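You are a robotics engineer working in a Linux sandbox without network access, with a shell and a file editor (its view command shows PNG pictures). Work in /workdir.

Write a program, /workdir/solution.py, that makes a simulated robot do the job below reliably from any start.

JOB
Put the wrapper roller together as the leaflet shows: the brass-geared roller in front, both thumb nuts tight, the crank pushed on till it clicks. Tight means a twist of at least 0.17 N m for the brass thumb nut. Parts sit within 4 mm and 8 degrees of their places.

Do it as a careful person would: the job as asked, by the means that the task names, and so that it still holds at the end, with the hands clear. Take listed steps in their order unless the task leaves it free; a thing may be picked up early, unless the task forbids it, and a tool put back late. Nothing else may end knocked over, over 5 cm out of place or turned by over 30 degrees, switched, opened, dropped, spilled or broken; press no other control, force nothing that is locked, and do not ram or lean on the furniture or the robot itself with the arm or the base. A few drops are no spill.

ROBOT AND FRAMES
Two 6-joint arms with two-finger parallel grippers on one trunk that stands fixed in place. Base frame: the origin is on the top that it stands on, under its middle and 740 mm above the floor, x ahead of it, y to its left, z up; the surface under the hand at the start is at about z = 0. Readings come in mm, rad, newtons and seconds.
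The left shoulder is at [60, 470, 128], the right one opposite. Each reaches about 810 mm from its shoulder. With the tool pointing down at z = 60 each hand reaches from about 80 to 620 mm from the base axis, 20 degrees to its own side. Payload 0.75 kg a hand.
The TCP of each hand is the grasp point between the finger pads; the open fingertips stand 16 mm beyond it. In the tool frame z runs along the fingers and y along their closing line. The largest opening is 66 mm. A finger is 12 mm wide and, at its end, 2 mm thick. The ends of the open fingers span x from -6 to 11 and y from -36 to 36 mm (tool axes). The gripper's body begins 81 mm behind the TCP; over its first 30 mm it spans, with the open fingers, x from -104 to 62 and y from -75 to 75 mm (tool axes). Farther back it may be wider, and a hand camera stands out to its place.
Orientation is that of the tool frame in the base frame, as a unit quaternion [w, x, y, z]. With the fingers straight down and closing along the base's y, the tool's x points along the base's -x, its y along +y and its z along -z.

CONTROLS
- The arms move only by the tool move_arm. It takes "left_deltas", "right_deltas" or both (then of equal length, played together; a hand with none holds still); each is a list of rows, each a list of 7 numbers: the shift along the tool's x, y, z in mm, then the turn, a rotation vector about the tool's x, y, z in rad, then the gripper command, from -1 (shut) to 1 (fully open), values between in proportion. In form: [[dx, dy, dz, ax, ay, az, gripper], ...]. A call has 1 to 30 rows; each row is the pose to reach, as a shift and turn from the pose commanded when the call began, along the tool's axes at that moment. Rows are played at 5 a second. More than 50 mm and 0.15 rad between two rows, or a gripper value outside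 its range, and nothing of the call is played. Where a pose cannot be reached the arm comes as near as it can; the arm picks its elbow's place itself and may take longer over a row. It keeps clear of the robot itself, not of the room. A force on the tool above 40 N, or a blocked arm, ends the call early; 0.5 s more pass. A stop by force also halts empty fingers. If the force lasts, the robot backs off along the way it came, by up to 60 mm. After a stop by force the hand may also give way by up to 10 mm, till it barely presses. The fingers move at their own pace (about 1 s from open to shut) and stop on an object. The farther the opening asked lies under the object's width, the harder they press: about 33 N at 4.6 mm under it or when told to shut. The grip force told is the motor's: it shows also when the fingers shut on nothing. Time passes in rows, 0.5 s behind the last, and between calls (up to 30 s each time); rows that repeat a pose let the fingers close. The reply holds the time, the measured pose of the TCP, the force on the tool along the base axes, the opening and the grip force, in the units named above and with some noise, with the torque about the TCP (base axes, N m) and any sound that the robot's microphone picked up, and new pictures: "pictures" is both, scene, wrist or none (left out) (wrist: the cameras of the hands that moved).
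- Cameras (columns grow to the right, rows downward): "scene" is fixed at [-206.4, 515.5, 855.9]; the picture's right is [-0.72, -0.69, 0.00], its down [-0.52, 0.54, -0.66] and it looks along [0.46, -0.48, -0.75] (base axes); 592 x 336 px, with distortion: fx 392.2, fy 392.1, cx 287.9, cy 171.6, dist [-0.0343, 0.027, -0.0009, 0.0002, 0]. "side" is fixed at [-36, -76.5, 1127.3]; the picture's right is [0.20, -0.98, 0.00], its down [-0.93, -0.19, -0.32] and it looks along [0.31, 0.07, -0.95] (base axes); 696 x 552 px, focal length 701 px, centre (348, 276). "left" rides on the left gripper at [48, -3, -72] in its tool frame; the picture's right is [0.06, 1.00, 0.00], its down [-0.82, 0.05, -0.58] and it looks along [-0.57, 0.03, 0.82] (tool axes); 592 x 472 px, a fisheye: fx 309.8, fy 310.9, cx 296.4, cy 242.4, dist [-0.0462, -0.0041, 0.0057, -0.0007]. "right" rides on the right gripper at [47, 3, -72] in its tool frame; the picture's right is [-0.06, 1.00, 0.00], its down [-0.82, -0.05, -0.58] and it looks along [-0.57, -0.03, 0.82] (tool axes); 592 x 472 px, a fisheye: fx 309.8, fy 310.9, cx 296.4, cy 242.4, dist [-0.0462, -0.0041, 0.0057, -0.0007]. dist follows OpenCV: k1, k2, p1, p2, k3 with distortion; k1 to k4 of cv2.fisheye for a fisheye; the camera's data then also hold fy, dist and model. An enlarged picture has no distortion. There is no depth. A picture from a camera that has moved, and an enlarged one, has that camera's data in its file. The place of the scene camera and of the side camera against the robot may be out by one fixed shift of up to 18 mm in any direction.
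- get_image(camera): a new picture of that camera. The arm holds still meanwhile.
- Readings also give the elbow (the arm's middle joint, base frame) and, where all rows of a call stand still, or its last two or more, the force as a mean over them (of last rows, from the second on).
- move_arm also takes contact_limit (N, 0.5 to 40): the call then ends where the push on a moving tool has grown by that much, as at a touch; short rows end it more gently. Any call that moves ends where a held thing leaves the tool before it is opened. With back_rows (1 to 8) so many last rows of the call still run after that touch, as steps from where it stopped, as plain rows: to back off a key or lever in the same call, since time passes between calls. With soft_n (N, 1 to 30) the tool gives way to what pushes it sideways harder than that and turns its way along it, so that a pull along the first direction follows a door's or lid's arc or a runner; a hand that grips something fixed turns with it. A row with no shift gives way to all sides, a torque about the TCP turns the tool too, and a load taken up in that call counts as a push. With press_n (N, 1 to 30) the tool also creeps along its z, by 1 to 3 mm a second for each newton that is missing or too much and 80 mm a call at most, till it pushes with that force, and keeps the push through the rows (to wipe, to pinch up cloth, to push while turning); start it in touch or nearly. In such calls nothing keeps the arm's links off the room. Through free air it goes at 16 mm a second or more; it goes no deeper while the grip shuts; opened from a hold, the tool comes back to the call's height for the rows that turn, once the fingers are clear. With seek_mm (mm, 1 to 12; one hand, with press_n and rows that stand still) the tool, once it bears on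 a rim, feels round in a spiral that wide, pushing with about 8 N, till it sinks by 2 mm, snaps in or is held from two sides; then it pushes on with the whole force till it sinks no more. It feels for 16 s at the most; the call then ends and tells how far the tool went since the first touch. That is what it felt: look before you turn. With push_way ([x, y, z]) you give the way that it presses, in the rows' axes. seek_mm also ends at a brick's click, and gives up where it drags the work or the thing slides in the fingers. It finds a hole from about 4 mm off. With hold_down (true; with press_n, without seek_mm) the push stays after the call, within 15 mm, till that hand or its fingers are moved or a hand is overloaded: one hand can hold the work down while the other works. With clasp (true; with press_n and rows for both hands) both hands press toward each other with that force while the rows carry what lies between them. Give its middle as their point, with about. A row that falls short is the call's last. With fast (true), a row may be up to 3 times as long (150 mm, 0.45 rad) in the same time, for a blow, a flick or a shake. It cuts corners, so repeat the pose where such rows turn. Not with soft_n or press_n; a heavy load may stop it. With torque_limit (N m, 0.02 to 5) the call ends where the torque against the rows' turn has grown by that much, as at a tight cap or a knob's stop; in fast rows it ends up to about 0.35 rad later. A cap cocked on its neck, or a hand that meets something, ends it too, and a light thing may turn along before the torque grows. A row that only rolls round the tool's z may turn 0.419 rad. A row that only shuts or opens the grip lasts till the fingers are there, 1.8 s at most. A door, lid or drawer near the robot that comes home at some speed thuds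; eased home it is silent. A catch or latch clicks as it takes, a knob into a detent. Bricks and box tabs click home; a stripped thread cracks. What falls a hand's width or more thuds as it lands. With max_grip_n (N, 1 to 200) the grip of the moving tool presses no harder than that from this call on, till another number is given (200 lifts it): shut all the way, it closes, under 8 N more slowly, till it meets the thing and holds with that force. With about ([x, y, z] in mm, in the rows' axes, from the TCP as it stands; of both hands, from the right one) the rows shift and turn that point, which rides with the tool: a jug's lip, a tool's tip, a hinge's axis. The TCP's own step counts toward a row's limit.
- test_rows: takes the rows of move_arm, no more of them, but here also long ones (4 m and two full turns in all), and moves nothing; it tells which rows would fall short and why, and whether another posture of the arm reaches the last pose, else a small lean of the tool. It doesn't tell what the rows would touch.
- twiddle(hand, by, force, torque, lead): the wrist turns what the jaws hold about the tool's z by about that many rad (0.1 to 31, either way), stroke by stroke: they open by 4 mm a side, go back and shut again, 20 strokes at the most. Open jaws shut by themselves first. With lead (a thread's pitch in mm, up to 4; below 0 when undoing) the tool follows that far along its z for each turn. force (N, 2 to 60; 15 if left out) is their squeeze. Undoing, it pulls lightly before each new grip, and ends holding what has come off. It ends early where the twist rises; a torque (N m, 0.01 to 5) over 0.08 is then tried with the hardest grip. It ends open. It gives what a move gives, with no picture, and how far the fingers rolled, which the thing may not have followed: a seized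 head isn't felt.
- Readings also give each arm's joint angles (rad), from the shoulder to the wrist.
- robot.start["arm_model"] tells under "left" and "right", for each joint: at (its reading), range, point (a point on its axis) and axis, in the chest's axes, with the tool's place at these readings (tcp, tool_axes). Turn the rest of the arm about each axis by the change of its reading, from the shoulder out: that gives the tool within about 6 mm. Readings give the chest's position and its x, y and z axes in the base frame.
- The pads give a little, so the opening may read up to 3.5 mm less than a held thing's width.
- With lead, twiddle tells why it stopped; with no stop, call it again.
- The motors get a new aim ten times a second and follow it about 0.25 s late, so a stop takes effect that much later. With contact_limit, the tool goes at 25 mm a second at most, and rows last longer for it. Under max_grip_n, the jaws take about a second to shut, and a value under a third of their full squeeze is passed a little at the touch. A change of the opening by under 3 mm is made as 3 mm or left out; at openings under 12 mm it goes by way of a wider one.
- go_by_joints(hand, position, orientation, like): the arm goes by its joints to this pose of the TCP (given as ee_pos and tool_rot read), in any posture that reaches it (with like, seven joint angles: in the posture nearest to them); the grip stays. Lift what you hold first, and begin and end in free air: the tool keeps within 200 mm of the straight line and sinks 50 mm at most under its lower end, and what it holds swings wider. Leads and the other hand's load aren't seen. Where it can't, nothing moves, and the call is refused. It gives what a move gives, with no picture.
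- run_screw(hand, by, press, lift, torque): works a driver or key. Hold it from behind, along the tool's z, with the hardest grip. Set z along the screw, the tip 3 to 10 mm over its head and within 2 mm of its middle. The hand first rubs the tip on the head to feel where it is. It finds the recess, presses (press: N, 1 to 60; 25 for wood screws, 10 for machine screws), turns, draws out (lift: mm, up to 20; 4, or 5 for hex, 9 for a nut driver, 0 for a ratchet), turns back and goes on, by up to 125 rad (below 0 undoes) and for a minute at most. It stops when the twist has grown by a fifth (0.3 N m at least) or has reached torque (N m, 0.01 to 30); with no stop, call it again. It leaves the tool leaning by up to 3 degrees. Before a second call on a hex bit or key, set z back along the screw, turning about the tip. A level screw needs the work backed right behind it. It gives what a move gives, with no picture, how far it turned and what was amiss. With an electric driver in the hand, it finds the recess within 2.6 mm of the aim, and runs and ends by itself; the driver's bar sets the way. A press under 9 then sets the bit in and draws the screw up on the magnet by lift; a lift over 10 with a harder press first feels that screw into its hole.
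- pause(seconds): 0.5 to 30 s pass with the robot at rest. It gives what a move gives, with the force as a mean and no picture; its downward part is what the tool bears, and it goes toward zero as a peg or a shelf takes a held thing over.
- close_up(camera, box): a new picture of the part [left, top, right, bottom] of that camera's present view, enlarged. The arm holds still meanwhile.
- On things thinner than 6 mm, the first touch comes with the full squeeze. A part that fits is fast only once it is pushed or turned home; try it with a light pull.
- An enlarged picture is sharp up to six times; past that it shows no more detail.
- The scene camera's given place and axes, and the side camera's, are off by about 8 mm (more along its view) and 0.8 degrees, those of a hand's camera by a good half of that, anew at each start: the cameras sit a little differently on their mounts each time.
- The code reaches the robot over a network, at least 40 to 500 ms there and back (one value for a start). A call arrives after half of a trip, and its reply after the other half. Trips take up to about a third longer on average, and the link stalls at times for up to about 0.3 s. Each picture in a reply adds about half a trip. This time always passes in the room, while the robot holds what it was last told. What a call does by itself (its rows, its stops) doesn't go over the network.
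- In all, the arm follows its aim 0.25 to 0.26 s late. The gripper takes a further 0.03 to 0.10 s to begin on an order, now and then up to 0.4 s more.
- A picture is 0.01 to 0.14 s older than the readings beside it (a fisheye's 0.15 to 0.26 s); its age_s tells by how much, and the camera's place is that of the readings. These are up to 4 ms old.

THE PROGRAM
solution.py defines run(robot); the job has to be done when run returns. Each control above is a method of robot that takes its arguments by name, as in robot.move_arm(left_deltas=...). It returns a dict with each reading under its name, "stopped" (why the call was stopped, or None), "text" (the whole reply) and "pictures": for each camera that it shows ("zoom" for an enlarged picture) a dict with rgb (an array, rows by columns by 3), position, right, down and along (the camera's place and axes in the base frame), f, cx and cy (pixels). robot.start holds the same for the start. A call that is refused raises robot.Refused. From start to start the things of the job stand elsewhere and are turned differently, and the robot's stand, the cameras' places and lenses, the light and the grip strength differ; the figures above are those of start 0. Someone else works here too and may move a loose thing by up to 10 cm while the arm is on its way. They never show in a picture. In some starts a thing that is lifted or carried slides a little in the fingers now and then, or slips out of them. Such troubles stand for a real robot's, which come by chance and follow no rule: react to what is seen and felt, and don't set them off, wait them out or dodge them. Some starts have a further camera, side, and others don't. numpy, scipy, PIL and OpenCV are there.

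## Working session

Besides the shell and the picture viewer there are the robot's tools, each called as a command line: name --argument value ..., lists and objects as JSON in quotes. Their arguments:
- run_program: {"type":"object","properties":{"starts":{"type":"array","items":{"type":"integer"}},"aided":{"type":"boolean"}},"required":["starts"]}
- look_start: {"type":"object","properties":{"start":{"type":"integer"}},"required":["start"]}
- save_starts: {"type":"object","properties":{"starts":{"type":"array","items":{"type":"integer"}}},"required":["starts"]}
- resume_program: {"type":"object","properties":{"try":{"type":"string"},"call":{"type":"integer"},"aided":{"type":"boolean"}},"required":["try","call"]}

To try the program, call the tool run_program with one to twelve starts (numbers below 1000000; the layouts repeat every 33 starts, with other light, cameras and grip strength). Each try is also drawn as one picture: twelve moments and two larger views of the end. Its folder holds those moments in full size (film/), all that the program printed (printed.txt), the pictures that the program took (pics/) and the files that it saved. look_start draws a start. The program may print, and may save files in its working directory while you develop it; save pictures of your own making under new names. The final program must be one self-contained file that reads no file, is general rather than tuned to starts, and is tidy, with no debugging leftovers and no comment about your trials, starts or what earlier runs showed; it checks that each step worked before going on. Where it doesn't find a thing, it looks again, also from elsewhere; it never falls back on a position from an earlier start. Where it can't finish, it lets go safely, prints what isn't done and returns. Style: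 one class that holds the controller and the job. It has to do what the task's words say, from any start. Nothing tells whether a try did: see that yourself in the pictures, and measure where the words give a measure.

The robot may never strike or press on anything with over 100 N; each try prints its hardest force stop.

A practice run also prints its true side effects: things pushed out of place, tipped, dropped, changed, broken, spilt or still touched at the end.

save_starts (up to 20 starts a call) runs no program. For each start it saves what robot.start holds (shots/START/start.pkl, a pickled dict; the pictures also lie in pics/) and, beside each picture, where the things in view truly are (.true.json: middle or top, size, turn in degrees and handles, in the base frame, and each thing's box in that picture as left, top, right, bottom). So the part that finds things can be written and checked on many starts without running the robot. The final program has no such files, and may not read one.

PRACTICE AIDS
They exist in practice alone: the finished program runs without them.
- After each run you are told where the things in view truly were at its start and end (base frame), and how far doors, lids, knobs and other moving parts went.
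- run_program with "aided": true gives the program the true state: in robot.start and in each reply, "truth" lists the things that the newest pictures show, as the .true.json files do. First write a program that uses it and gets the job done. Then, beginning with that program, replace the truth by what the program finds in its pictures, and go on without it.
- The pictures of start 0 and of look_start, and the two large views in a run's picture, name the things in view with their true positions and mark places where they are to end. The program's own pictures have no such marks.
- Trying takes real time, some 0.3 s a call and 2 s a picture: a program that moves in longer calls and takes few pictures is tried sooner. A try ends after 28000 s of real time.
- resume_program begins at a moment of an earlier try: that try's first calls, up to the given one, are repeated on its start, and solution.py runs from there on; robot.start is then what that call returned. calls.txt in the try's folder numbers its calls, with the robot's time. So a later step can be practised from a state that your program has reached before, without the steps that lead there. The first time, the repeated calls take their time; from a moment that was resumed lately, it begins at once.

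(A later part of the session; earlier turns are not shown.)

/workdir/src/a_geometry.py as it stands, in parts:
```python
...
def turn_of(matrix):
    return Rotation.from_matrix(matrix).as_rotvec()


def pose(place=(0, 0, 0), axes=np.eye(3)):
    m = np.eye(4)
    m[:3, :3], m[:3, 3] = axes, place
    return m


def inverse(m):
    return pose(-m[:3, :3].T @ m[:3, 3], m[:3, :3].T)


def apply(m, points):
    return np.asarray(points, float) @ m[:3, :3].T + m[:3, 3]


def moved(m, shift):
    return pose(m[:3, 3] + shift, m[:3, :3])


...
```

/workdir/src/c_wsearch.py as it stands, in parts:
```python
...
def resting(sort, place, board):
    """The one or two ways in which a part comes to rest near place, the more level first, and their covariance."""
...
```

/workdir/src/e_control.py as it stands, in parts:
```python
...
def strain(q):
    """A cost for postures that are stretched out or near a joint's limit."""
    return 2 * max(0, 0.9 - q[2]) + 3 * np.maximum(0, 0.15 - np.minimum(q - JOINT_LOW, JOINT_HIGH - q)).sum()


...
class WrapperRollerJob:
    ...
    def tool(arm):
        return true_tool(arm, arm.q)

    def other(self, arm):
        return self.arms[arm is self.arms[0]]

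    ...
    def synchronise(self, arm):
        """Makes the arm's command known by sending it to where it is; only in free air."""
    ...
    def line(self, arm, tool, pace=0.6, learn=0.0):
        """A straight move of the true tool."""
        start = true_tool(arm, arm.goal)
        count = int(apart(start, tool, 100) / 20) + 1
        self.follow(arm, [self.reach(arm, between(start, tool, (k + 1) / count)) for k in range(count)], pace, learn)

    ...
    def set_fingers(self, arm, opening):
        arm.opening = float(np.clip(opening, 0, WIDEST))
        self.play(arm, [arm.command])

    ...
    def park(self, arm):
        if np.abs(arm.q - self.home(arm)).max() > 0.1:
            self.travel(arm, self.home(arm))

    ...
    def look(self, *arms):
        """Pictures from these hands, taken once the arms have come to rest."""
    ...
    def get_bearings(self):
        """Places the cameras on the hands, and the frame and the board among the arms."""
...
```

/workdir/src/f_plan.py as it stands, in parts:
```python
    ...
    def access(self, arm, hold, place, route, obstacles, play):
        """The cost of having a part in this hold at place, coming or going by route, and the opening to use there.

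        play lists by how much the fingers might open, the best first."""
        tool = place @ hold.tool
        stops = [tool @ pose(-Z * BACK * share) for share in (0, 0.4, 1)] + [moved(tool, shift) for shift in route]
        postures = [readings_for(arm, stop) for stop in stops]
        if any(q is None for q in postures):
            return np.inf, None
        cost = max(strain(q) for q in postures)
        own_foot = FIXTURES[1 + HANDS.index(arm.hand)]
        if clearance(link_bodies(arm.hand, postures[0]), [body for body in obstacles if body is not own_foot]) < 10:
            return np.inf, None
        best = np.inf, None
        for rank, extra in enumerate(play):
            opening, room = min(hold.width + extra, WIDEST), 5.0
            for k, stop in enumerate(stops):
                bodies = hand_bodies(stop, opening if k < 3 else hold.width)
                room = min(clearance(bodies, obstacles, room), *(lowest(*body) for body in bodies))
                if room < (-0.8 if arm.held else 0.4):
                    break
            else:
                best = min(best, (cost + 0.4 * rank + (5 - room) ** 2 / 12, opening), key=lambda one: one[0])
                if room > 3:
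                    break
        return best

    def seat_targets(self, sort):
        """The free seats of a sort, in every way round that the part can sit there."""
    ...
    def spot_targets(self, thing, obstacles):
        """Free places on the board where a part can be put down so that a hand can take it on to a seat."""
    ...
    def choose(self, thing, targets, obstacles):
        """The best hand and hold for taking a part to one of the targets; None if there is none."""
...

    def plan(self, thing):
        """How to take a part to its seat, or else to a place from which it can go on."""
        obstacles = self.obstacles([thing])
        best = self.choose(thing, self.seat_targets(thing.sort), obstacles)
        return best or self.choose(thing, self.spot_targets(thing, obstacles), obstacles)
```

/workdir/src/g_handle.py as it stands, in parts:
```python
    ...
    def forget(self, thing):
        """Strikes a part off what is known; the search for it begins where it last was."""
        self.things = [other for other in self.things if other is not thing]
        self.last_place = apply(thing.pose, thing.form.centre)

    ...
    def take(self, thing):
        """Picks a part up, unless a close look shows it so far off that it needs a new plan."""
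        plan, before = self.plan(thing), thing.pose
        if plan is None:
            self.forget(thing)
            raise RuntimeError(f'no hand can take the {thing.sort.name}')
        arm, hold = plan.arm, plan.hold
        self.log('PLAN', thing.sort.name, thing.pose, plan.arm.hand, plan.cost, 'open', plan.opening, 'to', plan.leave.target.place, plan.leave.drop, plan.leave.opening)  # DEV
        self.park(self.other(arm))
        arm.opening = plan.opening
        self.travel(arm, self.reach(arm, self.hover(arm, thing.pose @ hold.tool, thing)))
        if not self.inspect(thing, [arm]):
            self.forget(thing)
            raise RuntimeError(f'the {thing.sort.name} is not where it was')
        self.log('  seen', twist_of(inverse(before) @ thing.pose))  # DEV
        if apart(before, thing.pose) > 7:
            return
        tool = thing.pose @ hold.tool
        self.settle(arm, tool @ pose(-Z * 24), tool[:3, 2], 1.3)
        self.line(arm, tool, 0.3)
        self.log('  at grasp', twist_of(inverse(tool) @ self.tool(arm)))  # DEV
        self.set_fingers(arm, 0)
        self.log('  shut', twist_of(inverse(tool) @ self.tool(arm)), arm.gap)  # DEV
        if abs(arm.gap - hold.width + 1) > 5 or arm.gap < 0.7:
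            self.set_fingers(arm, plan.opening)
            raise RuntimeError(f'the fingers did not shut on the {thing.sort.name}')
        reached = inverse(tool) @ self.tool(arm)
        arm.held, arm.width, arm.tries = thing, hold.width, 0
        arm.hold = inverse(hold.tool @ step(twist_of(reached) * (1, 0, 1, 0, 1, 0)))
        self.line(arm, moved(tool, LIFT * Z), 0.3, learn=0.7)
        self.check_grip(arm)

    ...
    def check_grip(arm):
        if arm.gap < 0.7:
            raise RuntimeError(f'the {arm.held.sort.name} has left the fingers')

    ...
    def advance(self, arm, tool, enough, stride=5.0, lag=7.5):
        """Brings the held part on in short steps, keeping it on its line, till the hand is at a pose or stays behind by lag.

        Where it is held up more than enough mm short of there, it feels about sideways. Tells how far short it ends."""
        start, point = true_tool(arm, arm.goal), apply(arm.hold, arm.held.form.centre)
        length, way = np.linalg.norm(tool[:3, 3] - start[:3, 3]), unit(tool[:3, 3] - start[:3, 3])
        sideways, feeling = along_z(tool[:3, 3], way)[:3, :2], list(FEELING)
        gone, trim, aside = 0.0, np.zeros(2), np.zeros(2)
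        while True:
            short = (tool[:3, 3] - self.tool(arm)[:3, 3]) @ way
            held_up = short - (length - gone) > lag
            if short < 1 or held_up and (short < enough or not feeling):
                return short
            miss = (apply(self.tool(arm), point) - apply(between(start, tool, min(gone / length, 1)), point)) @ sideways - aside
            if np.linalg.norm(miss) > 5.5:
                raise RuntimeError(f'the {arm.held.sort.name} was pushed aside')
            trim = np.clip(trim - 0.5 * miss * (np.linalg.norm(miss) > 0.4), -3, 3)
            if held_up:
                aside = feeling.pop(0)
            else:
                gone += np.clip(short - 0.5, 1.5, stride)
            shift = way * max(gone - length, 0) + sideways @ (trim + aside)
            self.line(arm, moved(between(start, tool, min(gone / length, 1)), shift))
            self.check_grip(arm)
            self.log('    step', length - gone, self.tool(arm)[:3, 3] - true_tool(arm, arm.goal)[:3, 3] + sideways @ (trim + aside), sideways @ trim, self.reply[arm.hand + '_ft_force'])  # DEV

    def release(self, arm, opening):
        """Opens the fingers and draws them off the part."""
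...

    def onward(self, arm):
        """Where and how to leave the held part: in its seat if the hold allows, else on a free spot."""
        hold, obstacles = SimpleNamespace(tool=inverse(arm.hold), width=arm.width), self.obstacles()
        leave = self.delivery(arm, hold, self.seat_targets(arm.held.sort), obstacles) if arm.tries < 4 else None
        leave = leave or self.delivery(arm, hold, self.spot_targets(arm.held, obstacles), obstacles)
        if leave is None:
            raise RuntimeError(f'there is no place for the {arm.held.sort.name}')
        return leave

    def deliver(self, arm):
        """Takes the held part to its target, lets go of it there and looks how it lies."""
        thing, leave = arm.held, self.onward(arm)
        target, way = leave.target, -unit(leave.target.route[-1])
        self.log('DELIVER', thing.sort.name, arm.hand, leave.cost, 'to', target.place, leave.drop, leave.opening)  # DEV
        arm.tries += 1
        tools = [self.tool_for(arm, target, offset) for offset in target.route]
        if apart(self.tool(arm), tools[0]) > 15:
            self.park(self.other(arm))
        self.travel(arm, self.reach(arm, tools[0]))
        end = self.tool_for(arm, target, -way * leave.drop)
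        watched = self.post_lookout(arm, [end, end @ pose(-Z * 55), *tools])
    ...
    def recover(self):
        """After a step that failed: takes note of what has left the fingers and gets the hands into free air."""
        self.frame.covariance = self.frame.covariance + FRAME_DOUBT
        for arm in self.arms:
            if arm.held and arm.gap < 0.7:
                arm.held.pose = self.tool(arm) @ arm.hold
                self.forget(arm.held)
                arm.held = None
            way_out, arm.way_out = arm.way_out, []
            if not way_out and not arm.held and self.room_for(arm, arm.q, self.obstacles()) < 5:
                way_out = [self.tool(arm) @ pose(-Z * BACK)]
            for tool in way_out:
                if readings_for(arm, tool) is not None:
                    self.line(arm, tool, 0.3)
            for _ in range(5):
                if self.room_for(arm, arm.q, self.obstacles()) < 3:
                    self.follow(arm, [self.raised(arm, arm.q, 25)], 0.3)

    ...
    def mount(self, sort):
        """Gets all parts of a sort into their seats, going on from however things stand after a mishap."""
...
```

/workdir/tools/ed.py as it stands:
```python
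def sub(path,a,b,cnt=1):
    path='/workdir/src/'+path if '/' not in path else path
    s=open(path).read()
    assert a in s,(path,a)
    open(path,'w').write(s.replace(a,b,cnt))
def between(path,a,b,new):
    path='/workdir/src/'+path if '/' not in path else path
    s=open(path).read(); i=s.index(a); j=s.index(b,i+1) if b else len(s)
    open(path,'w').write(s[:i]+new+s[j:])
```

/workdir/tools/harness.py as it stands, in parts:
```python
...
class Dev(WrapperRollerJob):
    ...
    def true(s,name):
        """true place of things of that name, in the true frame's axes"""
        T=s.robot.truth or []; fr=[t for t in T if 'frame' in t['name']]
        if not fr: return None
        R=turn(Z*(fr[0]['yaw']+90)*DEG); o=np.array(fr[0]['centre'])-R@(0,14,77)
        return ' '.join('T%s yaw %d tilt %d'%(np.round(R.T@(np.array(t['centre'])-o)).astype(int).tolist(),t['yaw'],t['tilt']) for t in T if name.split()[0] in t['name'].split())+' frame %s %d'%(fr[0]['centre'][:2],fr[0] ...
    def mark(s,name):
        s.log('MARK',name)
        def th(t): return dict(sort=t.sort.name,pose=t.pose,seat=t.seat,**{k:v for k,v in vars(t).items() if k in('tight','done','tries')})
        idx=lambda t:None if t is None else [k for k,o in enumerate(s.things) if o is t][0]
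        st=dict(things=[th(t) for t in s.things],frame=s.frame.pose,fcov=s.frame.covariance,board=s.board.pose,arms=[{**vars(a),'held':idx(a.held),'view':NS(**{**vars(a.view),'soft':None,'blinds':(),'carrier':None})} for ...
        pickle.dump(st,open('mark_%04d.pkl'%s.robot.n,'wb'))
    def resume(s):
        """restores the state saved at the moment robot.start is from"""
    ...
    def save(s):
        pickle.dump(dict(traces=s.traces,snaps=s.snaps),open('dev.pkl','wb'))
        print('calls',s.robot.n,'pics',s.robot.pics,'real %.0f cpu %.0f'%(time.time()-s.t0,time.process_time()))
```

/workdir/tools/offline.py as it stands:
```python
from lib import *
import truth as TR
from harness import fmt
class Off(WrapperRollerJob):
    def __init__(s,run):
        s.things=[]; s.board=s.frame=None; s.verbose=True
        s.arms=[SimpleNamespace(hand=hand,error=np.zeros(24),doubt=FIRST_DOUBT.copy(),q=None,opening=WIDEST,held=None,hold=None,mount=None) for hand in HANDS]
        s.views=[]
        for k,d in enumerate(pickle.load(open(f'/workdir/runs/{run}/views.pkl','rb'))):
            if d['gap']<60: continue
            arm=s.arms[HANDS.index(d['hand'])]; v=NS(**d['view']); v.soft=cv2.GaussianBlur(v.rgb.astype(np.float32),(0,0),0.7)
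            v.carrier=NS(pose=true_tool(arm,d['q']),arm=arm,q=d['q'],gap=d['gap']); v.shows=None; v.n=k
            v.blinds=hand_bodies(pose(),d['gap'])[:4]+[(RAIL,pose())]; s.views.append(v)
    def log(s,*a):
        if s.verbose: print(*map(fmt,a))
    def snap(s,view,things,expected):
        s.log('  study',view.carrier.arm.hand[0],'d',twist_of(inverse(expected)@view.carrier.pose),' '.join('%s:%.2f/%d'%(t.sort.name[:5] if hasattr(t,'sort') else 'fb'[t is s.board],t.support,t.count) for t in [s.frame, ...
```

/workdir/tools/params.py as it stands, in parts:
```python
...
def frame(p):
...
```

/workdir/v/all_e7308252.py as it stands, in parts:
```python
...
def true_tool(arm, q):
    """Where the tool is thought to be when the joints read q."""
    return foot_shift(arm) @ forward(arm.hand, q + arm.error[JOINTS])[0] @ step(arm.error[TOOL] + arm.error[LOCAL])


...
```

```bash
cd /workdir && python3 - <<'E'
import sys; sys.path.insert(0,'tools')
from ed import *
sub('f_plan.py',"""                if room < (-0.8 if arm.held else 0.4):
                    break
            else:
                best = min(best, (cost + 0.4 * rank + (5 - room) ** 2 / 12, opening), key=lambda one: one[0])
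""","""                if room < -2:
                    break
            else:
                cramped = (5 - room) ** 2 / 12 + 5 * max(0, 0.4 - room)
                best = min(best, (cost + 0.4 * rank + cramped, opening), key=lambda one: one[0])
""")
between('f_plan.py','    def plan(',None,'''    def plan(self, thing, choose, may_mount=True):
        """What choose makes of a part's seats, or, if that is too awkward, of the places from which it can go on."""
        obstacles = self.obstacles([thing])
        direct = choose(self.seat_targets(thing.sort), obstacles) if may_mount else None
        if direct and direct.cost < 10:
            return direct
        options = [option for option in (direct, choose(self.spot_targets(thing, obstacles), obstacles)) if option]
        return min(options, key=lambda option: option.cost - 2 * (option is direct), default=None)
''')
sub('g_handle.py',"plan, before = self.plan(thing), thing.pose","plan, before = self.plan(thing, functools.partial(self.choose, thing)), thing.pose")
between('g_handle.py','    def onward(','    def deliver','''''')
sub('g_handle.py',"""        thing, leave = arm.held, self.onward(arm)
""","""        thing, hold = arm.held, SimpleNamespace(tool=inverse(arm.hold), width=arm.width)
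        leave = self.plan(thing, functools.partial(self.delivery, arm, hold), arm.tries < 4)
        if leave is None:
            raise RuntimeError(f'there is no place for the {thing.sort.name}')
""")
sub('g_handle.py',"""        self.line(arm, tool, 0.3)
        self.log('  at grasp'""","""        if self.advance(arm, tool, np.inf, 13, 6) > 4:
            self.forget(thing)
            raise RuntimeError(f'the fingers did not get round the {thing.sort.name}')
        self.log('  at grasp'""")
sub('g_handle.py',"""            self.set_fingers(arm, plan.opening)
            raise RuntimeError(f'the fingers did not shut""","""            self.set_fingers(arm, plan.opening)
            self.forget(thing)
            raise RuntimeError(f'the fingers did not shut""")
sub('g_handle.py',"""        start, point = true_tool(arm, arm.goal), apply(arm.hold, arm.held.form.centre)
""","""        start, point = true_tool(arm, arm.goal), apply(arm.hold, arm.held.form.centre) if arm.held else np.zeros(3)
""")
sub('g_handle.py',"""Brings the held part on in short steps, keeping it on its line, till the hand is at a pose or stays behind by lag.""","""Goes on in short steps, keeping what the hand holds on its line, till it is at a pose or stays behind by lag.""")
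sub('g_handle.py',"""raise RuntimeError(f'the {arm.held.sort.name} was pushed aside')""","""raise RuntimeError(f'the {arm.hand} hand was pushed aside')""")
sub('g_handle.py',"        if arm.gap < 0.7:\n            raise RuntimeError(f'the {arm.held","        if arm.held and arm.gap < 0.7:\n            raise RuntimeError(f'the {arm.held")
E
cat tools/plantest.py | head -40; W=160 tools/lg 028_start0 30 50 | grep -v -e "  step" | head -20
```

```text
import sys; sys.path.insert(0,'/workdir/tools')
from offline import *
def world(s):
    j=Off.__new__(Off); j.things=[]; j.verbose=False
    j.arms=[NS(hand=hand,error=np.zeros(24),q=None,opening=WIDEST,held=None,hold=None) for hand in HANDS]
    T=TR.things(s); fr=[t for t in T if 'frame' in t['name']][0]
    o=np.array(fr['centre'])-(0,14,77); j.frame=NS(form=FRAME,pose=pose(o)); j.board=NS(form=BOARD,pose=pose(o))
    K={'pan':PAN,'bar':BAR,'drive':DRIVE,'idler':IDLER,'block':BLOCK,'nut':NUT,'guard':GUARD,'hopper':HOPPER,'crank':CRANK}
    for t in T:
        k=[v for n,v in K.items() if n in t['name'].split()]
        if not k: continue
        k=k[0]; R=turn(Z*(t['yaw']+90)*DEG)
        if k in(DRIVE,IDLER): R=np.eye(3)
        elif k is CRANK: R=turn(-Y*90*DEG)
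        elif t['tilt']>60: R=R@turn((Y if k is BAR else X)*90*DEG)
        P=pose(np.array(t['centre'])-R@k.form.centre,R)
        j.things.append(NS(sort=k,form=k.form,pose=P,seat=None,tilt=t['tilt']))
    return j
if __name__=='__main__':
  for s in map(int,sys.argv[1:]):
    j=world(s); out=[]; t0=time.time()
    for sort in LEAFLET_ORDER:
        for th in [t for t in j.things if t.sort is sort]:
            txt=sort.name[:4]+':'
            for leg in range(3):
                p=j.plan(th)
                if not p: txt+='FAIL'; break
                tl=p.leave.target.place@p.hold.tool
                txt+='%s%.1f/%d%s '%(p.arm.hand[0],p.cost,np.degrees(np.arccos(-tl[2,2])),'d%d'%p.leave.drop if p.leave.drop else '')
                th.pose=p.leave.target.place; th.seat=p.leave.target.seat
                if th.seat is not None: break
            if th.seat is None: th.seat=j.seat_targets(sort)[0].seat; th.pose=j.frame.pose@th.seat
            out.append(txt.strip())
    print(s,j.frame.pose[:2,3].astype(int),' | '.join(out),'%.0fs'%(time.time()-t0),flush=True)
  33   64   study l33 [1.6 1.9 -0.2 -0.1 0.1 0.2] f:0.53/12 b:0.84/54
  33   64   study l33 [1.7 1.9 -0.3 -0.1 0.1 0.2] f:0.53/12 b:0.86/53 pan:0.91/125
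  33   64   seen [-1.2 -0.4 -0.0 -3.7 2.2 1.4]
  35   67   at grasp [0.4 -0.3 -2.6 0.1 0.1 0.1]
  36   69   shut [0.1 -0.4 -3.0 -0.0 0.1 -0.4] 2.50
  37   71 DELIVER pan left 1.08 to [413.5 7.6 20.7 -0.0 -0.0 -178.9] 0 16
  39   80   lookout 30 2.16
  44   88   study l43 [0.7 0.4 -1.1 -0.4 0.1 -0.1] r44 [3.0 2.7 -0.4 -0.3 0.2 -0.3] f:0.83/254 b:0.95/112
  44   88   study l43 [0.6 0.2 -1.0 -0.5 0.1 -0.2] r44 [2.9 2.5 -0.4 -0.4 0.2 -0.3] f:0.83/255 b:0.92/112 pan:0.91/183
  44   88   hold [-3.3 0.6 -2.0 0.1 1.5 0.4] 2.20 at [-1.6 -0.2 131.2 0.9 0.9 179.9] T[-3, -1, 131] yaw -89 tilt 1 frame [415.0, 14.0] -90
  44   88 TROUBLE a pose is out of reach of the left arm
  47   95 DELIVER pan left 4.92 to [175.3 -96.8 0.0 0.0 0.0 1.1] 0 7
  File "solution.py", line 15, in run
    for sort in LEAFLET_ORDER: j.mount(sort)
                               ~~~~~~~^^^^^^
  File "/workdir/v/all_6170aa80.py", line 1710, in mount
    self.take(self.locate(sort))
    ~~~~~~~~~^^^^^^^^^^^^^^^^^^^
  File "/workdir/v/all_6170aa80.py", line 1474, in take
    raise RuntimeError(f'the {thing.sort.name} is not where it was')
```

```bash
cd /workdir && sed -i 's/p=j.plan(th)/p=j.plan(th,functools.partial(j.choose,th))/' tools/plantest.py && python3 tools/plantest.py 0 1 3 > /tmp/a.txt & cd /workdir; sleep 1; python3 tools/plantest.py 5 9 12; wait; cat /tmp/a.txt
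```

```text
5 [415   0] pan:l1.3/0d3 | bar:r0.8/30 | bar:r0.9/15 | idle:l1.8/30d21 | driv:l3.3/33d27 | bloc:l0.1/0 | bloc:r0.6/0 | nut:l0.6/0 | nut:r0.9/0 | guar:r3.2/0 l3.2/3d12 | hopp:r0.0/40 | cran:r0.5/15 7s
9 [415   0] pan:l1.3/0d3 | bar:r1.1/30 | bar:r0.9/15 | idle:l1.8/30d21 | driv:l3.3/33d27 | bloc:l5.6/90d12 | bloc:l6.0/0 r7.0/90d12 | nut:r0.9/0 | nut:r0.4/0 l0.4/0 | guar:r3.2/0 l3.2/3d12 | hopp:r0.0/40 | cran:r0.5/15 14s
12 [415   0] pan:l1.3/0d3 | bar:r0.8/30 | bar:r0.9/15 | idle:l1.8/30d21 | driv:l3.3/33d27 | bloc:l0.1/0 | bloc:r1.7/30 | nut:r0.9/0 | nut:r0.6/0 l0.4/0 | guar:r3.2/0 l3.2/3d12 | hopp:r0.0/40 | cran:r0.5/15 9s
0 [415   0] pan:l1.3/0d3 | bar:r0.8/30 | bar:r8.9/0 l2.9/90 | idle:l1.8/30d21 | driv:l3.3/33d27 | bloc:l0.1/0 | bloc:r0.6/0 | nut:r0.9/0 | nut:r0.4/0 l0.4/0 | guar:r3.2/0 l3.2/3d12 | hopp:r0.0/40 | cran:r0.5/15 28s
1 [415   0] pan:l1.3/0d3 | bar:r0.8/30 | bar:r0.9/15 | idle:l1.8/30d21 | driv:l3.3/33d27 | bloc:r0.6/0 | bloc:l0.1/0 | nut:l0.4/0 | nut:r0.9/0 | guar:r3.2/0 l3.2/3d12 | hopp:r0.0/40 | cran:r0.5/15 6s
3 [415   0] pan:l1.3/0d3 | bar:r0.8/30 | bar:r0.9/15 | idle:l1.8/30d21 | driv:l3.3/33d27 | bloc:l0.1/0 | bloc:r0.6/0 | nut:r0.9/0 | nut:r0.4/0 l0.4/0 | guar:r3.2/0 l3.2/3d12 | hopp:r0.0/40 | cran:r0.5/15 9s
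```

```bash
cd /workdir && python3 - <<'E'
import sys; sys.path.insert(0,'tools')
from ed import *
sub('e_control.py',"""    return 2 * max(0, 0.9 - q[2]) + 3 * np.maximum(""","""    return 12 * max(0, 0.9 - q[2]) ** 2 + 3 * np.maximum(""")
E
python3 tools/plantest.py 3 4 > /tmp/a.txt & cd /workdir; sleep 1; python3 tools/plantest.py 5 6; wait; cat /tmp/a.txt
```

```text
5 [415   0] pan:l1.4/0d3 | bar:r0.8/30 | bar:r0.9/15 | idle:l1.8/30d21 | driv:l3.3/33d27 | bloc:l0.0/0 | bloc:r0.5/0 | nut:l0.5/0 | nut:r0.8/0 | guar:r3.2/0 l3.2/3d12 | hopp:r0.0/40 | cran:r0.5/15 6s
6 [415   0] pan:l1.4/0d3 | bar:r0.8/30 | bar:r1.2/15 | idle:l1.8/30d21 | driv:l3.3/33d27 | bloc:l0.0/0 | bloc:r1.5/30 | nut:r0.8/0 | nut:r0.4/0 l0.3/0 | guar:r3.2/0 l3.2/3d12 | hopp:r0.0/40 | cran:r0.5/15 10s
3 [415   0] pan:l1.4/0d3 | bar:r0.8/30 | bar:r0.9/15 | idle:l1.8/30d21 | driv:l3.3/33d27 | bloc:l0.0/0 | bloc:r0.5/0 | nut:r0.8/0 | nut:r0.4/0 l0.3/0 | guar:r3.2/0 l3.2/3d12 | hopp:r0.0/40 | cran:r0.5/15 10s
4 [415   0] pan:l1.4/0d3 | bar:r0.8/30 | bar:r0.9/15 | idle:l1.8/30d21 | driv:l3.3/33d27 | bloc:l0.0/0 | bloc:r0.5/0 | nut:r0.8/0 | nut:r0.4/0 l0.3/0 | guar:r3.2/0 l3.2/3d12 | hopp:r0.0/40 | cran:r0.5/15 10s
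```

```bash
cd /workdir && cat > solution.py <<'E'
import sys; sys.path.insert(0,'/workdir/tools')
from harness import *
import re
class D(Dev):
    def crank_test(s,arm,target):
        s.mark('crank aligned')
        start=true_tool(arm,arm.goal); way=s.frame.pose[:3,1]
        for k in range(1,15):
            s.line(arm,moved(start,way*4*k))
            r=s.reply
            s.log('push',4*k,s.tool(arm)[:3,3]-start[:3,3],turn_of(s.tool(arm)[:3,:3]@start[:3,:3].T)/DEG,r[arm.hand+'_ft_force'],arm.gap,re.findall('.*(?:sound|hear|click).*',r['text']))
            if k%2==0 and k>3:
                s.look(s.other(arm)); s.log('   ',s.true('crank'),s.true('drive'))
        s.release(arm,44)
        s.robot.pause(seconds=3)
        s.look(*s.arms); s.log('   ',s.true('crank'))
        raise Exception('end')
def run(robot):
    j=D(robot)
    try:
        if not j.resume():
            for arm in j.arms: j.synchronise(arm)
            for arm in j.arms: j.park(arm)
            j.get_bearings(); j.mark('bearings')
        else: j.recover()
        for sort in LEAFLET_ORDER: j.mount(sort)
    except Exception: j.log(traceback.format_exc()[-500:])
    finally: j.save()
E
```

```text
(no output)
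```

run_program --starts '[0,2,7,8]' --aided true

```text
start 0: the program ran to its end; ended at 2087 s after 1160 calls; force stops 0; side effects: none; picture: runs/029_start0/film.png
truly, at the start (base frame, mm): steel flour pan middle [225.0, 285.0, 18.0], turned -153.0 degrees; white wiper bar middle [515.0, -290.0, 23.0], turned -90.0 degrees; drive roller middle [490.0, 281.0, 25.0], turned 0.0 degrees; blue bearing block middle [294.0, 120.0, 23.0], turned -177.0 degrees; white wiper bar middle [558.0, -355.0, 4.0], turned 87.0 degrees; idler roller middle [420.0, 292.0, 25.0], turned 0.0 degrees; blue bearing block middle [225.0, 32.0, 19.0], turned 83.0 degrees; yellow hopper middle [179.0, -300.0, 26.0], turned -51.0 degrees; grey gear guard middle [375.0, -195.0, 58.0], turned -90.0 degrees; brass thumb nut middle [275.0, -85.0, 17.0], turned -90.0 degrees; brass thumb nut middle [269.0, -139.0, 17.0], turned -77.0 degrees; crank middle [400.0, -317.0, 19.0], turned 0.0 degrees; red roller frame middle [415.0, 14.0, 77.0], turned -90.0 degrees; green drying board middle [385.0, 0.0, 11.0], turned -90.0 degrees; wrapper roller leaflet middle [640.0, 68.0, 133.0], turned -90.0 degrees
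truly, at the end (base frame, mm): steel flour pan middle [415.0, 2.0, 31.0], turned -90.0 degrees; white wiper bar middle [453.0, 0.0, 105.0], turned -90.0 degrees; drive roller middle [399.0, -4.0, 98.0], turned 0.0 degrees; blue bearing block middle [415.0, 90.0, 118.0], turned 90.0 degrees; white wiper bar middle [377.0, -1.0, 105.0], turned 90.0 degrees; idler roller middle [430.0, 7.0, 98.0], turned 180.0 degrees; blue bearing block middle [415.0, -90.0, 118.0], turned 90.0 degrees; yellow hopper middle [179.0, -301.0, 26.0], turned -50.0 degrees; grey gear guard middle [416.0, 115.0, 71.0], turned -90.0 degrees; brass thumb nut middle [415.0, 90.0, 142.0], turned 51.0 degrees; brass thumb nut middle [415.0, -90.0, 142.0], turned 37.0 degrees; crank middle [400.0, -317.0, 19.0], turned 0.0 degrees; delivery label middle [295.0, -650.0, 75.0], turned -90.0 degrees; label feeder middle [321.0, -650.0, 38.0], turned -90.0 degrees; prawn dumpling pack middle [125.0, -665.0, 20.0], turned -87.0 degrees; red roller frame middle [415.0, 14.0, 77.0], turned -90.0 degrees
calls 1160 pics 254 real 1933 cpu 247

start 2: the program ran to its end; ended at 2031 s after 1190 calls; force stops 0; side effects: none; picture: runs/029_start2/film.png
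truly, at the start (base frame, mm): steel flour pan middle [293.0, 260.0, 18.0], turned -166.0 degrees; white wiper bar middle [515.0, -290.0, 23.0], turned -90.0 degrees; drive roller middle [490.0, 281.0, 25.0], turned 0.0 degrees; blue bearing block middle [202.0, 8.0, 15.0], turned 73.0 degrees; white wiper bar middle [470.0, -290.0, 23.0], turned -90.0 degrees; idler roller middle [420.0, 292.0, 25.0], turned 0.0 degrees; blue bearing block middle [224.0, 87.0, 19.0], turned -127.0 degrees; yellow hopper middle [208.0, -327.0, 26.0], turned 89.0 degrees; grey gear guard middle [375.0, -195.0, 58.0], turned -90.0 degrees; brass thumb nut middle [295.0, -109.0, 17.0], turned -118.0 degrees; brass thumb nut middle [275.0, -155.0, 17.0], turned -90.0 degrees; crank middle [400.0, -317.0, 19.0], turned 0.0 degrees; delivery label middle [295.0, -650.0, 75.0], turned -90.0 degrees; red roller frame middle [415.0, 14.0, 77.0], turned -90.0 degrees; label feeder middle [321.0, -650.0, 38.0], turned -90.0 degrees; green drying board middle [385.0, 0.0, 11.0], turned -90.0 degrees
truly, at the end (base frame, mm): steel flour pan middle [415.0, 0.0, 31.0], turned -90.0 degrees; white wiper bar middle [453.0, 0.0, 105.0], turned -90.0 degrees; drive roller middle [399.0, -4.0, 98.0], turned 0.0 degrees; blue bearing block middle [415.0, 91.0, 118.0], turned 93.0 degrees; white wiper bar middle [377.0, -1.0, 105.0], turned 90.0 degrees; idler roller middle [431.0, 5.0, 98.0], turned -180.0 degrees; blue bearing block middle [415.0, -90.0, 118.0], turned 91.0 degrees; yellow hopper middle [207.0, -327.0, 26.0], turned 89.0 degrees; grey gear guard middle [416.0, 115.0, 71.0], turned -90.0 degrees; brass thumb nut middle [415.0, 90.0, 142.0], turned -10.0 degrees; brass thumb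 nut middle [415.0, -90.0, 142.0], turned 174.0 degrees; crank middle [400.0, -317.0, 19.0], turned 0.0 degrees; delivery label middle [295.0, -650.0, 75.0], turned -90.0 degrees; label feeder middle [321.0, -650.0, 38.0], turned -90.0 degrees; prawn dumpling pack middle [125.0, -665.0, 20.0], turned -87.0 degrees; red roller frame middle [415.0, 14.0, 77.0], turned -90.0 degrees
calls 1190 pics 261 real 1773 cpu 117

start 7: the program ran to its end; ended at 1443 s after 798 calls; force stops 4, the hardest at 40 N; side effects: roll crank is still touched; picture: runs/029_start7/film.png
truly, at the start (base frame, mm): steel flour pan middle [212.0, 306.0, 17.0], turned 17.0 degrees; white wiper bar middle [515.0, -290.0, 23.0], turned -90.0 degrees; drive roller middle [490.0, 281.0, 25.0], turned 0.0 degrees; blue bearing block middle [274.0, -15.0, 23.0], turned -99.0 degrees; white wiper bar middle [489.0, -336.0, 23.0], turned 88.0 degrees; idler roller middle [420.0, 292.0, 25.0], turned 0.0 degrees; blue bearing block middle [127.0, 80.0, 15.0], turned 104.0 degrees; yellow hopper middle [255.0, -294.0, 30.0], turned -169.0 degrees; grey gear guard middle [375.0, -195.0, 58.0], turned -90.0 degrees; brass thumb nut middle [262.0, -59.0, 17.0], turned 14.0 degrees; brass thumb nut middle [275.0, -155.0, 17.0], turned -90.0 degrees; crank middle [400.0, -317.0, 19.0], turned 0.0 degrees; red roller frame middle [415.0, 14.0, 77.0], turned -90.0 degrees; green drying board middle [385.0, 0.0, 11.0], turned -90.0 degrees; wrapper roller leaflet middle [637.0, 0.0, 133.0], turned -90.0 degrees
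truly, at the end (base frame, mm): steel flour pan middle [422.0, 2.0, 31.0], turned -87.0 degrees; white wiper bar middle [459.0, 4.0, 105.0], turned -86.0 degrees; drive roller middle [407.0, -4.0, 98.0], turned 4.0 degrees; blue bearing block middle [416.0, 92.0, 118.0], turned -86.0 degrees; white wiper bar middle [384.0, 1.0, 105.0], turned 94.0 degrees; idler roller middle [437.0, 7.0, 98.0], turned -176.0 degrees; blue bearing block middle [428.0, -89.0, 118.0], turned -88.0 degrees; yellow hopper middle [422.0, 2.0, 134.0], turned -86.0 degrees; grey gear guard middle [415.0, 117.0, 71.0], turned -87.0 degrees; brass thumb nut middle [416.0, 92.0, 142.0], turned -97.0 degrees; brass thumb nut middle [428.0, -88.0, 142.0], turned -40.0 degrees; crank middle [430.0, -170.0, 85.0], turned 2.0 degrees; red roller frame middle [421.0, 16.0, 77.0], turned -86.0 degrees; green drying board middle [386.0, 1.0, 11.0], turned -90.0 degrees; wrapper roller leaflet middle [637.0, 0.0, 133.0], turned -90.0 degrees
calls 798 pics 124 real 1581 cpu 58

start 8: the program ran to its end; ended at 1624 s after 865 calls; force stops 0; side effects: none; picture: runs/029_start8/film.png
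truly, at the start (base frame, mm): steel flour pan middle [216.0, 292.0, 18.0], turned -172.0 degrees; white wiper bar middle [465.0, -340.0, 23.0], turned -90.0 degrees; drive roller middle [440.0, 231.0, 25.0], turned 0.0 degrees; blue bearing block middle [139.0, -155.0, 15.0], turned 73.0 degrees; white wiper bar middle [420.0, -340.0, 23.0], turned -90.0 degrees; idler roller middle [370.0, 242.0, 25.0], turned 0.0 degrees; blue bearing block middle [128.0, -232.0, 15.0], turned 129.0 degrees; yellow hopper middle [212.0, -401.0, 30.0], turned -68.0 degrees; grey gear guard middle [325.0, -245.0, 58.0], turned -90.0 degrees; brass thumb nut middle [225.0, -135.0, 17.0], turned -90.0 degrees; brass thumb nut middle [225.0, -205.0, 17.0], turned -90.0 degrees; crank middle [350.0, -367.0, 19.0], turned 0.0 degrees; red roller frame middle [365.0, -36.0, 77.0], turned -90.0 degrees; green drying board middle [335.0, -50.0, 11.0], turned -90.0 degrees; delivery label middle [245.0, -700.0, 75.0], turned -90.0 degrees; label feeder middle [271.0, -700.0, 38.0], turned -90.0 degrees
truly, at the end (base frame, mm): steel flour pan middle [366.0, -50.0, 31.0], turned 90.0 degrees; white wiper bar middle [326.0, -52.0, 105.0], turned -90.0 degrees; drive roller middle [349.0, -55.0, 98.0], turned 0.0 degrees; blue bearing block middle [365.0, -139.0, 118.0], turned -90.0 degrees; white wiper bar middle [402.0, -50.0, 105.0], turned 90.0 degrees; idler roller middle [381.0, -45.0, 98.0], turned 180.0 degrees; blue bearing block middle [365.0, 41.0, 118.0], turned -90.0 degrees; yellow hopper middle [212.0, -401.0, 30.0], turned -68.0 degrees; grey gear guard middle [365.0, 65.0, 71.0], turned -90.0 degrees; brass thumb nut middle [365.0, 40.0, 142.0], turned -110.0 degrees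; brass thumb nut middle [365.0, -140.0, 142.0], turned -159.0 degrees; crank middle [350.0, -367.0, 19.0], turned 0.0 degrees; delivery label middle [245.0, -700.0, 75.0], turned -90.0 degrees; label feeder middle [271.0, -700.0, 38.0], turned -90.0 degrees; prawn dumpling pack middle [75.0, -715.0, 20.0], turned -87.0 degrees
truly, parts that move: room door lever turns from 0 (shut) to 40 (open) degrees: -0 at the start, -0 to -0 on the way, -0 at the end
calls 865 pics 160 real 1551 cpu 100
```

```bash
cd /workdir; for s in 0 2 7 8; do echo "== $s"; grep -e TROUBLE -e Error  runs/029_start$s/log.txt | cut -c1-120 | head -14; done; grep -A40 "crank aligned" runs/029_start7/log.txt | cut -c1-200
```

```text
== 0
 119  186 TROUBLE no hand can take the bar
 130  227 TROUBLE no hand can take the bar
 139  260 TROUBLE no hand can take the bar
 148  295 TROUBLE no hand can take the bar
 166  364 TROUBLE the fingers did not get round the bar
 180  410 TROUBLE no hand can take the bar
 199  456 TROUBLE the fingers did not shut on the bar
 255  553 TROUBLE the idler is not where it was
 693 1326 TROUBLE the guard is not in its seat
 693 1326 TROUBLE no hand can take the guard
 752 1424 TROUBLE no guard was found
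 830 1552 TROUBLE no guard was found
 908 1679 TROUBLE no hand can take the guard
 966 1772 TROUBLE no hand can take the guard
== 2
 664 1164 TROUBLE the guard is not in its seat
 664 1164 TROUBLE no hand can take the guard
 722 1258 TROUBLE no guard was found
 800 1387 TROUBLE no guard was found
 878 1516 TROUBLE no guard was found
 956 1645 TROUBLE no guard was found
1034 1773 TROUBLE no guard was found
1112 1902 TROUBLE no guard was found
1190 2030 TROUBLE no guard was found
    raise RuntimeError(f'no {sort.name} was found')
RuntimeError: no guard was found
== 7
 648 1228 TROUBLE the fingers did not get round the crank
 696 1296 TROUBLE the right arm was stopped: stopped in row 1 (right hand): the force on the tool passed its limit at 40
 730 1337 TROUBLE the right arm was stopped: stopped in row 1 (right hand): the force on the tool passed its limit at 40
 763 1385 TROUBLE the right arm was stopped: stopped in row 1 (right hand): the force on the tool passed its limit at 40
 796 1439 TROUBLE the right arm was stopped: stopped in row 1 (right hand): the force on the tool passed its limit at 40
 798 1442 TROUBLE there is no place for the crank
 798 1442 TROUBLE there is no place for the crank
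 798 1442 TROUBLE there is no place for the crank
 798 1442 TROUBLE there is no place for the crank
    raise RuntimeError(f'there is no place for the {thing.sort.name}')
RuntimeError: there is no place for the crank
== 8
 182  307 TROUBLE the idler is not where it was
 191  324 TROUBLE the idler is not where it was
 200  342 TROUBLE the idler is not where it was
 209  360 TROUBLE the idler is not where it was
 684 1284 TROUBLE the guard is not in its seat
 684 1284 TROUBLE no hand can take the guard
 721 1355 TROUBLE the guard is not where it was
 727 1364 TROUBLE no hand can take the guard
 785 1469 TROUBLE no guard was found
 815 1534 TROUBLE the guard is not where it was
 850 1596 TROUBLE the guard is not where it was
 856 1605 TROUBLE no hand can take the guard
 865 1624 TROUBLE the guard is not where it was
    raise RuntimeError(f'the {thing.sort.name} is not where it was')
 676 1275 MARK crank aligned
 677 1276 push 4 [-0.57 3.82 -0.44] [-0.14 0.10 0.29] [-7.40 -6.40 -0.90] 21.00 []
 678 1278 push 8 [-0.08 7.54 -0.86] [-0.16 0.11 0.21] [-6.80 -5.70 -1.90] 21.00 []
 679 1278 push 12 [1.00 9.59 -0.55] [-0.22 0.14 -0.04] [-6.80 -7.70 0.00] 21.00 []
 680 1280 push 16 [0.91 10.85 -0.15] [-0.55 0.31 -0.13] [-9.00 -11.40 0.90] 21.00 []
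 682 1281     T[12, -161, 98] yaw 0 tilt 90 frame [414.0, 15.0] -89 T[-15, -3, 98] yaw 1 tilt 90 frame [414.0, 15.0] -89
 683 1282 push 20 [0.96 11.04 -0.19] [-0.94 0.55 -0.13] [-13.50 -14.80 2.50] 21.00 []
 684 1284 push 24 [0.60 17.94 -0.79] [-0.78 0.30 -0.07] [-5.20 -11.10 -1.50] 21.20 []
 686 1285     T[12, -154, 91] yaw 1 tilt 98 frame [414.0, 15.0] -89 T[-15, -3, 98] yaw 1 tilt 90 frame [414.0, 15.0] -89
 687 1286 push 28 [0.70 18.22 -0.80] [-1.08 0.65 -0.36] [-13.10 -15.40 1.50] 21.00 []
 688 1288 push 32 [0.94 25.73 -0.72] [-0.78 0.32 -0.14] [-10.00 -11.80 0.50] 21.00 []
 690 1289     T[11, -148, 94] yaw 0 tilt 92 frame [414.0, 15.0] -89 T[-15, -3, 98] yaw 1 tilt 90 frame [414.0, 15.0] -89
 691 1290 push 36 [0.94 25.68 -0.75] [-1.05 0.60 -0.33] [-16.30 -19.70 2.20] 20.80 []
 692 1292 push 40 [1.13 25.75 -0.86] [-1.32 1.09 -0.97] [-17.90 -23.20 4.20] 20.80 []
 694 1293     T[11, -148, 94] yaw 0 tilt 91 frame [414.0, 15.0] -89 T[-15, -3, 98] yaw 1 tilt 90 frame [414.0, 15.0] -89
 695 1294 push 44 [1.28 25.94 -0.83] [-1.65 1.48 -1.22] [-21.50 -28.80 5.60] 20.80 []
 696 1296 stopped right stopped in row 1 (right hand): the force on the tool passed its limit at 40 N (the readings are from after the stop); the commanded pose is now the measured one
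 696 1296 TROUBLE the right arm was stopped: stopped in row 1 (right hand): the force on the tool passed its limit at 40 N (the readings are from after the stop); the commanded pose is now the measure
 698 1299 MARK step crank
 698 1299 DELIVER crank right 0.45 to [402.8 -101.4 98.0 0.4 -90.0 0.4] 0 36
 699 1300   lookout 12 2.78
 703 1303   study r702 [0.0 0.4 0.3 -0.1 -0.0 0.1] l703 [-0.1 -0.1 -0.2 0.1 -0.0 -0.0] f:0.58/162 b:0.83/117
 703 1303   study r702 [0.0 0.5 0.3 -0.1 -0.0 0.0] l703 [-0.1 -0.1 -0.1 0.1 -0.0 -0.0] f:0.65/148 b:0.81/121 crank:0.53/187
 703 1303   hold [2.0 -0.8 -1.9 -2.5 -5.5 4.6] 20.20 at [12.2 -175.1 96.6 1.2 -87.0 -7.8] T[13, -172, 95] yaw 0 tilt 93 frame [414.0, 15.0] -89
 707 1311   align 7.27 0.66
 710 1312   study r709 [-0.2 0.0 0.3 0.0 -0.1 0.1] l710 [-0.1 -0.0 0.1 -0.0 -0.0 -0.0] f:0.70/129 b:0.82/116
 710 1312   study r709 [-0.1 0.1 0.3 0.0 -0.1 0.0] l710 [-0.1 0.0 0.1 0.0 -0.0 -0.0] f:0.70/129 b:0.82/116 crank:0.58/187
 710 1312   hold [-0.6 -0.1 0.5 -4.2 0.4 -0.8] 20.20 at [13.0 -170.9 96.3 0.7 -86.1 1.9] T[13, -170, 96] yaw 3 tilt 87 frame [414.0, 15.0] -89
 714 1320   align 3.11 0.68
 714 1320 MARK crank aligned
 715 1322 push 4 [-0.41 3.26 -0.65] [0.11 0.01 0.07] [-5.50 -6.50 -1.90] 20.20 []
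 716 1323 push 8 [-0.71 6.80 -1.06] [-0.03 0.05 0.01] [-5.40 -7.00 -1.90] 20.20 []
 717 1324 push 12 [0.41 10.20 -0.45] [-0.13 -0.15 -0.14] [-6.00 -5.80 -1.50] 20.20 []
 718 1325 push 16 [0.23 14.90 -0.39] [-0.07 -0.26 -0.06] [-5.40 -6.20 -2.00] 20.20 []
 720 1326     T[12, -156, 97] yaw 2 tilt 88 frame [414.0, 15.0] -89 T[-15, -6, 98] yaw 1 tilt 90 frame [414.0, 15.0] -89
 721 1328 push 20 [0.40 18.95 -0.61] [-0.13 -0.22 -0.04] [-5.10 -6.20 -1.60] 20.20 []
 722 1329 push 24 [0.90 19.90 -0.45] [-0.38 0.03 -0.39] [-8.40 -11.10 -0.80] 20.20 []
 724 1330     T[13, -152, 97] yaw 1 tilt 88 frame [414.0, 15.0] -89 T[-15, -6, 98] yaw 1 tilt 90 frame [414.0, 15.0] -89
 725 1332 push 28 [1.24 19.63 -0.33] [-0.84 0.31 -0.75] [-12.80 -16.70 0.80] 20.20 []
 726 1333 push 32 [1.28 19.47 -0.19] [-1.21 0.69 -1.22] [-17.10 -23.30 2.20] 20.20 []
 728 1334     T[12, -153, 97] yaw 1 tilt 87 frame [414.0, 15.0] -89 T[-15, -6, 98] yaw 1 tilt 90 frame [414.0, 15.0] -89
 729 1336 push 36 [1.42 19.37 -0.09] [-1.54 1.07 -1.57] [-22.00 -27.60 5.50] 20.20 []
 730 1337 stopped right stopped in row 1 (right hand): the force on the tool passed its limit at 40 N (the readings are from after the stop); the commanded pose is now the measured one
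 730 1337 TROUBLE the right arm was stopped: stopped in row 1 (right hand): the force on the tool passed its limit at 40 N (the readings are from after the stop); the commanded pose is now the measure
 732 1341 MARK step crank
 732 1341 DELIVER crank right 8.29 to [402.7 -101.5 98.0 0.3 -90.0 0.3] 0 36
 734 1351   lookout 10 2.81
 738 1354   study r737 [0.1 0.3 -0.2 0.1 -0.0 -0.0] l738 [0.1 0.1 0.1 0.0 0.0 0.0] f:0.64/146 b:0.90/111
 738 1354   study r737 [0.0 0.3 -0.4 0.1 0.0 -0.1] l738 [0.1 0.2 0.1 0.0 0.0 0.1] f:0.71/140 b:0.90/115 crank:0.59/186
 738 1354   hold [0.4 -0.4 0.2 -4.0 -2.1 -0.3] 20.20 at [8.0 -168.6 95.4 2.4 -85.9 -0.9] T[8, -168, 94] yaw 2 tilt 91 frame [416.0, 15.0] -89
 740 1359   align 6.21 0.50
 743 1361   study r742 [0.1 0.1 -0.0 0.0 -0.0 -0.0] l743 [0.0 0.1 0.0 0.0 -0.0 -0.0] f:0.69/136 b:0.87/101
 743 1361   study r742 [0.1 0.1 -0.1 0.0 -0.0 -0.1] l743 [-0.1 0.2 0.1 0.0 -0.0 0.0] f:0.67/130 b:0.87/101 crank:0.52/187
 743 1361   hold [-0.2 -0.3 0.1 -3.0 -0.4 -0.1] 20.20 at [12.9 -172.0 96.4 0.5 -87.2 0.3] T[13, -171, 97] yaw 1 tilt 89 frame [416.0, 15.0] -89
 747 1369   align 2.15 0.42
 747 1369 MARK crank aligned
 748 1370 push 4 [-0.52 3.36 -1.14] [-0.06 0.02 0.05] [-5.60 -6.00 -2.20] 20.20 []
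 749 1371 push 8 [-0.30 7.18 -0.44] [-0.06 -0.02 -0.05] [-5.30 -8.10 -0.40] 20.20 []
 750 1372 push 12 [-0.09 10.97 0.20] [-0.07 -0.04 -0.00] [-4.80 -7.10 -1.50] 20.20 []
 751 1373 push 16 [0.14 14.52 0.26] [-0.02 -0.07 -0.06] [-5.10 -7.20 -1.00] 20.20 []
 753 1374     T[12, -157, 99] yaw 1 tilt 89 frame [416.0, 15.0] -89 T[-16, -6, 98] yaw 1 tilt 90 frame [416.0, 15.0] -89
 754 1376 push 20 [-0.03 18.89 0.19] [-0.02 0.00 -0.21] [-5.30 -8.30 -0.80] 20.20 []
 755 1377 push 24 [0.13 18.92 0.25] [-0.31 0.33 -0.71] [-11.60 -14.60 0.80] 20.20 []
 757 1378     T[12, -154, 99] yaw 0 tilt 89 frame [416.0, 15.0] -89 T[-16, -6, 98] yaw 1 tilt 90 frame [416.0, 15.0] -89
 758 1380 push 28 [0.29 18.76 0.33] [-0.75 0.58 -1.05] [-14.60 -19.70 3.10] 20.20 []
 759 1381 push 32 [0.59 18.58 0.43] [-1.11 0.92 -1.58] [-18.80 -23.90 3.80] 20.20 []
 761 1382     T[12, -154, 99] yaw -1 tilt 88 frame [416.0, 15.0] -89 T[-15, -6, 98] yaw 1 tilt 90 frame [416.0, 15.0] -89
 762 1384 push 36 [1.23 18.81 0.38] [-1.37 1.07 -2.03] [-22.90 -29.20 6.70] 20.20 []
 763 1385 stopped right stopped in row 1 (right hand): the force on the tool passed its limit at 40 N (the readings are from after the stop); the commanded pose is now the measured one
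 763 1385 TROUBLE the right arm was stopped: stopped in row 1 (right hand): the force on the tool passed its limit at 40 N (the readings are from after the stop); the commanded pose is now the measure
 765 1389 MARK step crank
 765 1389 DELIVER crank right 4.50 to [405.3 -101.8 98.0 0.4 -60.0 0.7] 0 36
 769 1404   lookout 16 1.50
 774 1413   study r773 [0.2 -0.5 -0.4 -0.2 0.0 0.1] l774 [0.6 -0.6 -0.8 -0.1 -0.2 -0.2] f:0.94/133 b:0.94/149
 774 1413   study r773 [0.2 -0.8 -0.3 -0.3 0.0 0.1] l774 [0.5 -0.6 -0.8 -0.0 -0.2 -0.1] f:0.93/134 b:0.93/148 crank:0.72/215
 774 1413   hold [0.4 0.1 -0.3 0.7 0.7 -0.8] 20.20 at [8.6 -172.6 82.9 -0.2 -60.8 0.4] T[7, -171, 82] yaw 1 tilt 89 frame [417.0, 15.0] -88
 776 1418   align 1.79 0.52
 776 1418 MARK crank aligned
 777 1419 push 4 [0.22 2.82 -0.24] [-0.03 -0.02 -0.28] [-8.50 -6.80 -2.10] 20.20 []
 778 1420 push 8 [-0.58 6.74 0.12] [-0.35 -0.03 -0.19] [-8.40 -6.70 -1.50] 20.20 []
 779 1422 push 12 [-0.14 10.95 0.28] [-0.35 -0.12 -0.17] [-8.80 -6.90 -2.50] 20.20 []
 780 1422 push 16 [0.06 15.09 0.34] [-0.35 -0.22 -0.23] [-8.60 -7.90 -1.60] 20.20 []
 782 1424     T[7, -156, 84] yaw 1 tilt 89 frame [417.0, 15.0] -88 T[-16, -5, 98] yaw 2 tilt 90 frame [417.0, 15.0] -88
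 783 1426 push 20 [0.12 18.48 0.18] [-0.42 -0.20 -0.21] [-8.40 -7.90 -1.30] 20.20 []
 784 1426 push 24 [0.40 19.59 0.44] [-0.72 0.14 -0.42] [-11.50 -12.10 -1.60] 20.20 []
 786 1428     T[7, -152, 84] yaw 0 tilt 89 frame [417.0, 15.0] -88 T[-16, -5, 98] yaw 2 tilt 90 frame [417.0, 15.0] -88
 787 1430 push 28 [0.61 19.56 0.72] [-1.04 0.53 -0.50] [-16.80 -17.00 0.80] 20.20 []
 788 1431 push 32 [0.58 19.47 1.06] [-1.44 0.97 -0.77] [-18.90 -21.20 0.50] 20.20 []
 790 1432     T[7, -152, 85] yaw 0 tilt 88 frame [417.0, 15.0] -88 T[-16, -5, 98] yaw 1 tilt 90 frame [417.0, 15.0] -88
 791 1434 push 36 [0.90 19.68 1.34] [-1.87 1.28 -0.93] [-23.70 -25.90 3.00] 20.20 []
 792 1435 push 40 [2.88 19.92 1.43] [-2.26 1.23 -1.26] [-25.50 -30.20 4.50] 20.20 []
 794 1436     T[8, -153, 86] yaw -1 tilt 88 frame [418.0, 16.0] -88 T[-16, -6, 98] yaw 1 tilt 90 frame [418.0, 16.0] -88
 795 1438 push 44 [6.70 21.17 1.32] [-2.35 1.04 -1.74] [-24.70 -29.00 2.40] 20.20 []
 796 1439 stopped right stopped in row 1 (right hand): the force on the tool passed its limit at 40 N (the readings are from after the stop); the commanded pose is now the measured one
 796 1439 TROUBLE the right arm was stopped: stopped in row 1 (right hand): the force on the tool passed its limit at 40 N (the readings are from after the stop); the commanded pose is now the measure
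 798 1442 MARK step crank
 798 1442 TROUBLE there is no place for the crank
 798 1442 MARK step crank
 798 1442 TROUBLE there is no place for the crank
 798 1442 MARK step crank
 798 1442 TROUBLE there is no place for the crank
 798 1442 MARK step crank
 798 1442 TROUBLE there is no place for the crank
 798 1442 Traceback (most recent call last):
  File "solution.py", line 26, in run
    for sort in LEAFLET_ORDER: j.mount(sort)
                               ~~~~~~~^^^^^^
  File "/workdir/v/all_e230d348.py", line 1717, in mount
    self.deliver(arm)
    ~~~~~~~~~~~~^^^^^
  File "/workdir/v/all_e230d348.py", line 1573, in deliver
    raise RuntimeError(f'there is no place for the {thing.sort.name}')
RuntimeError: there is no place for the crank
```

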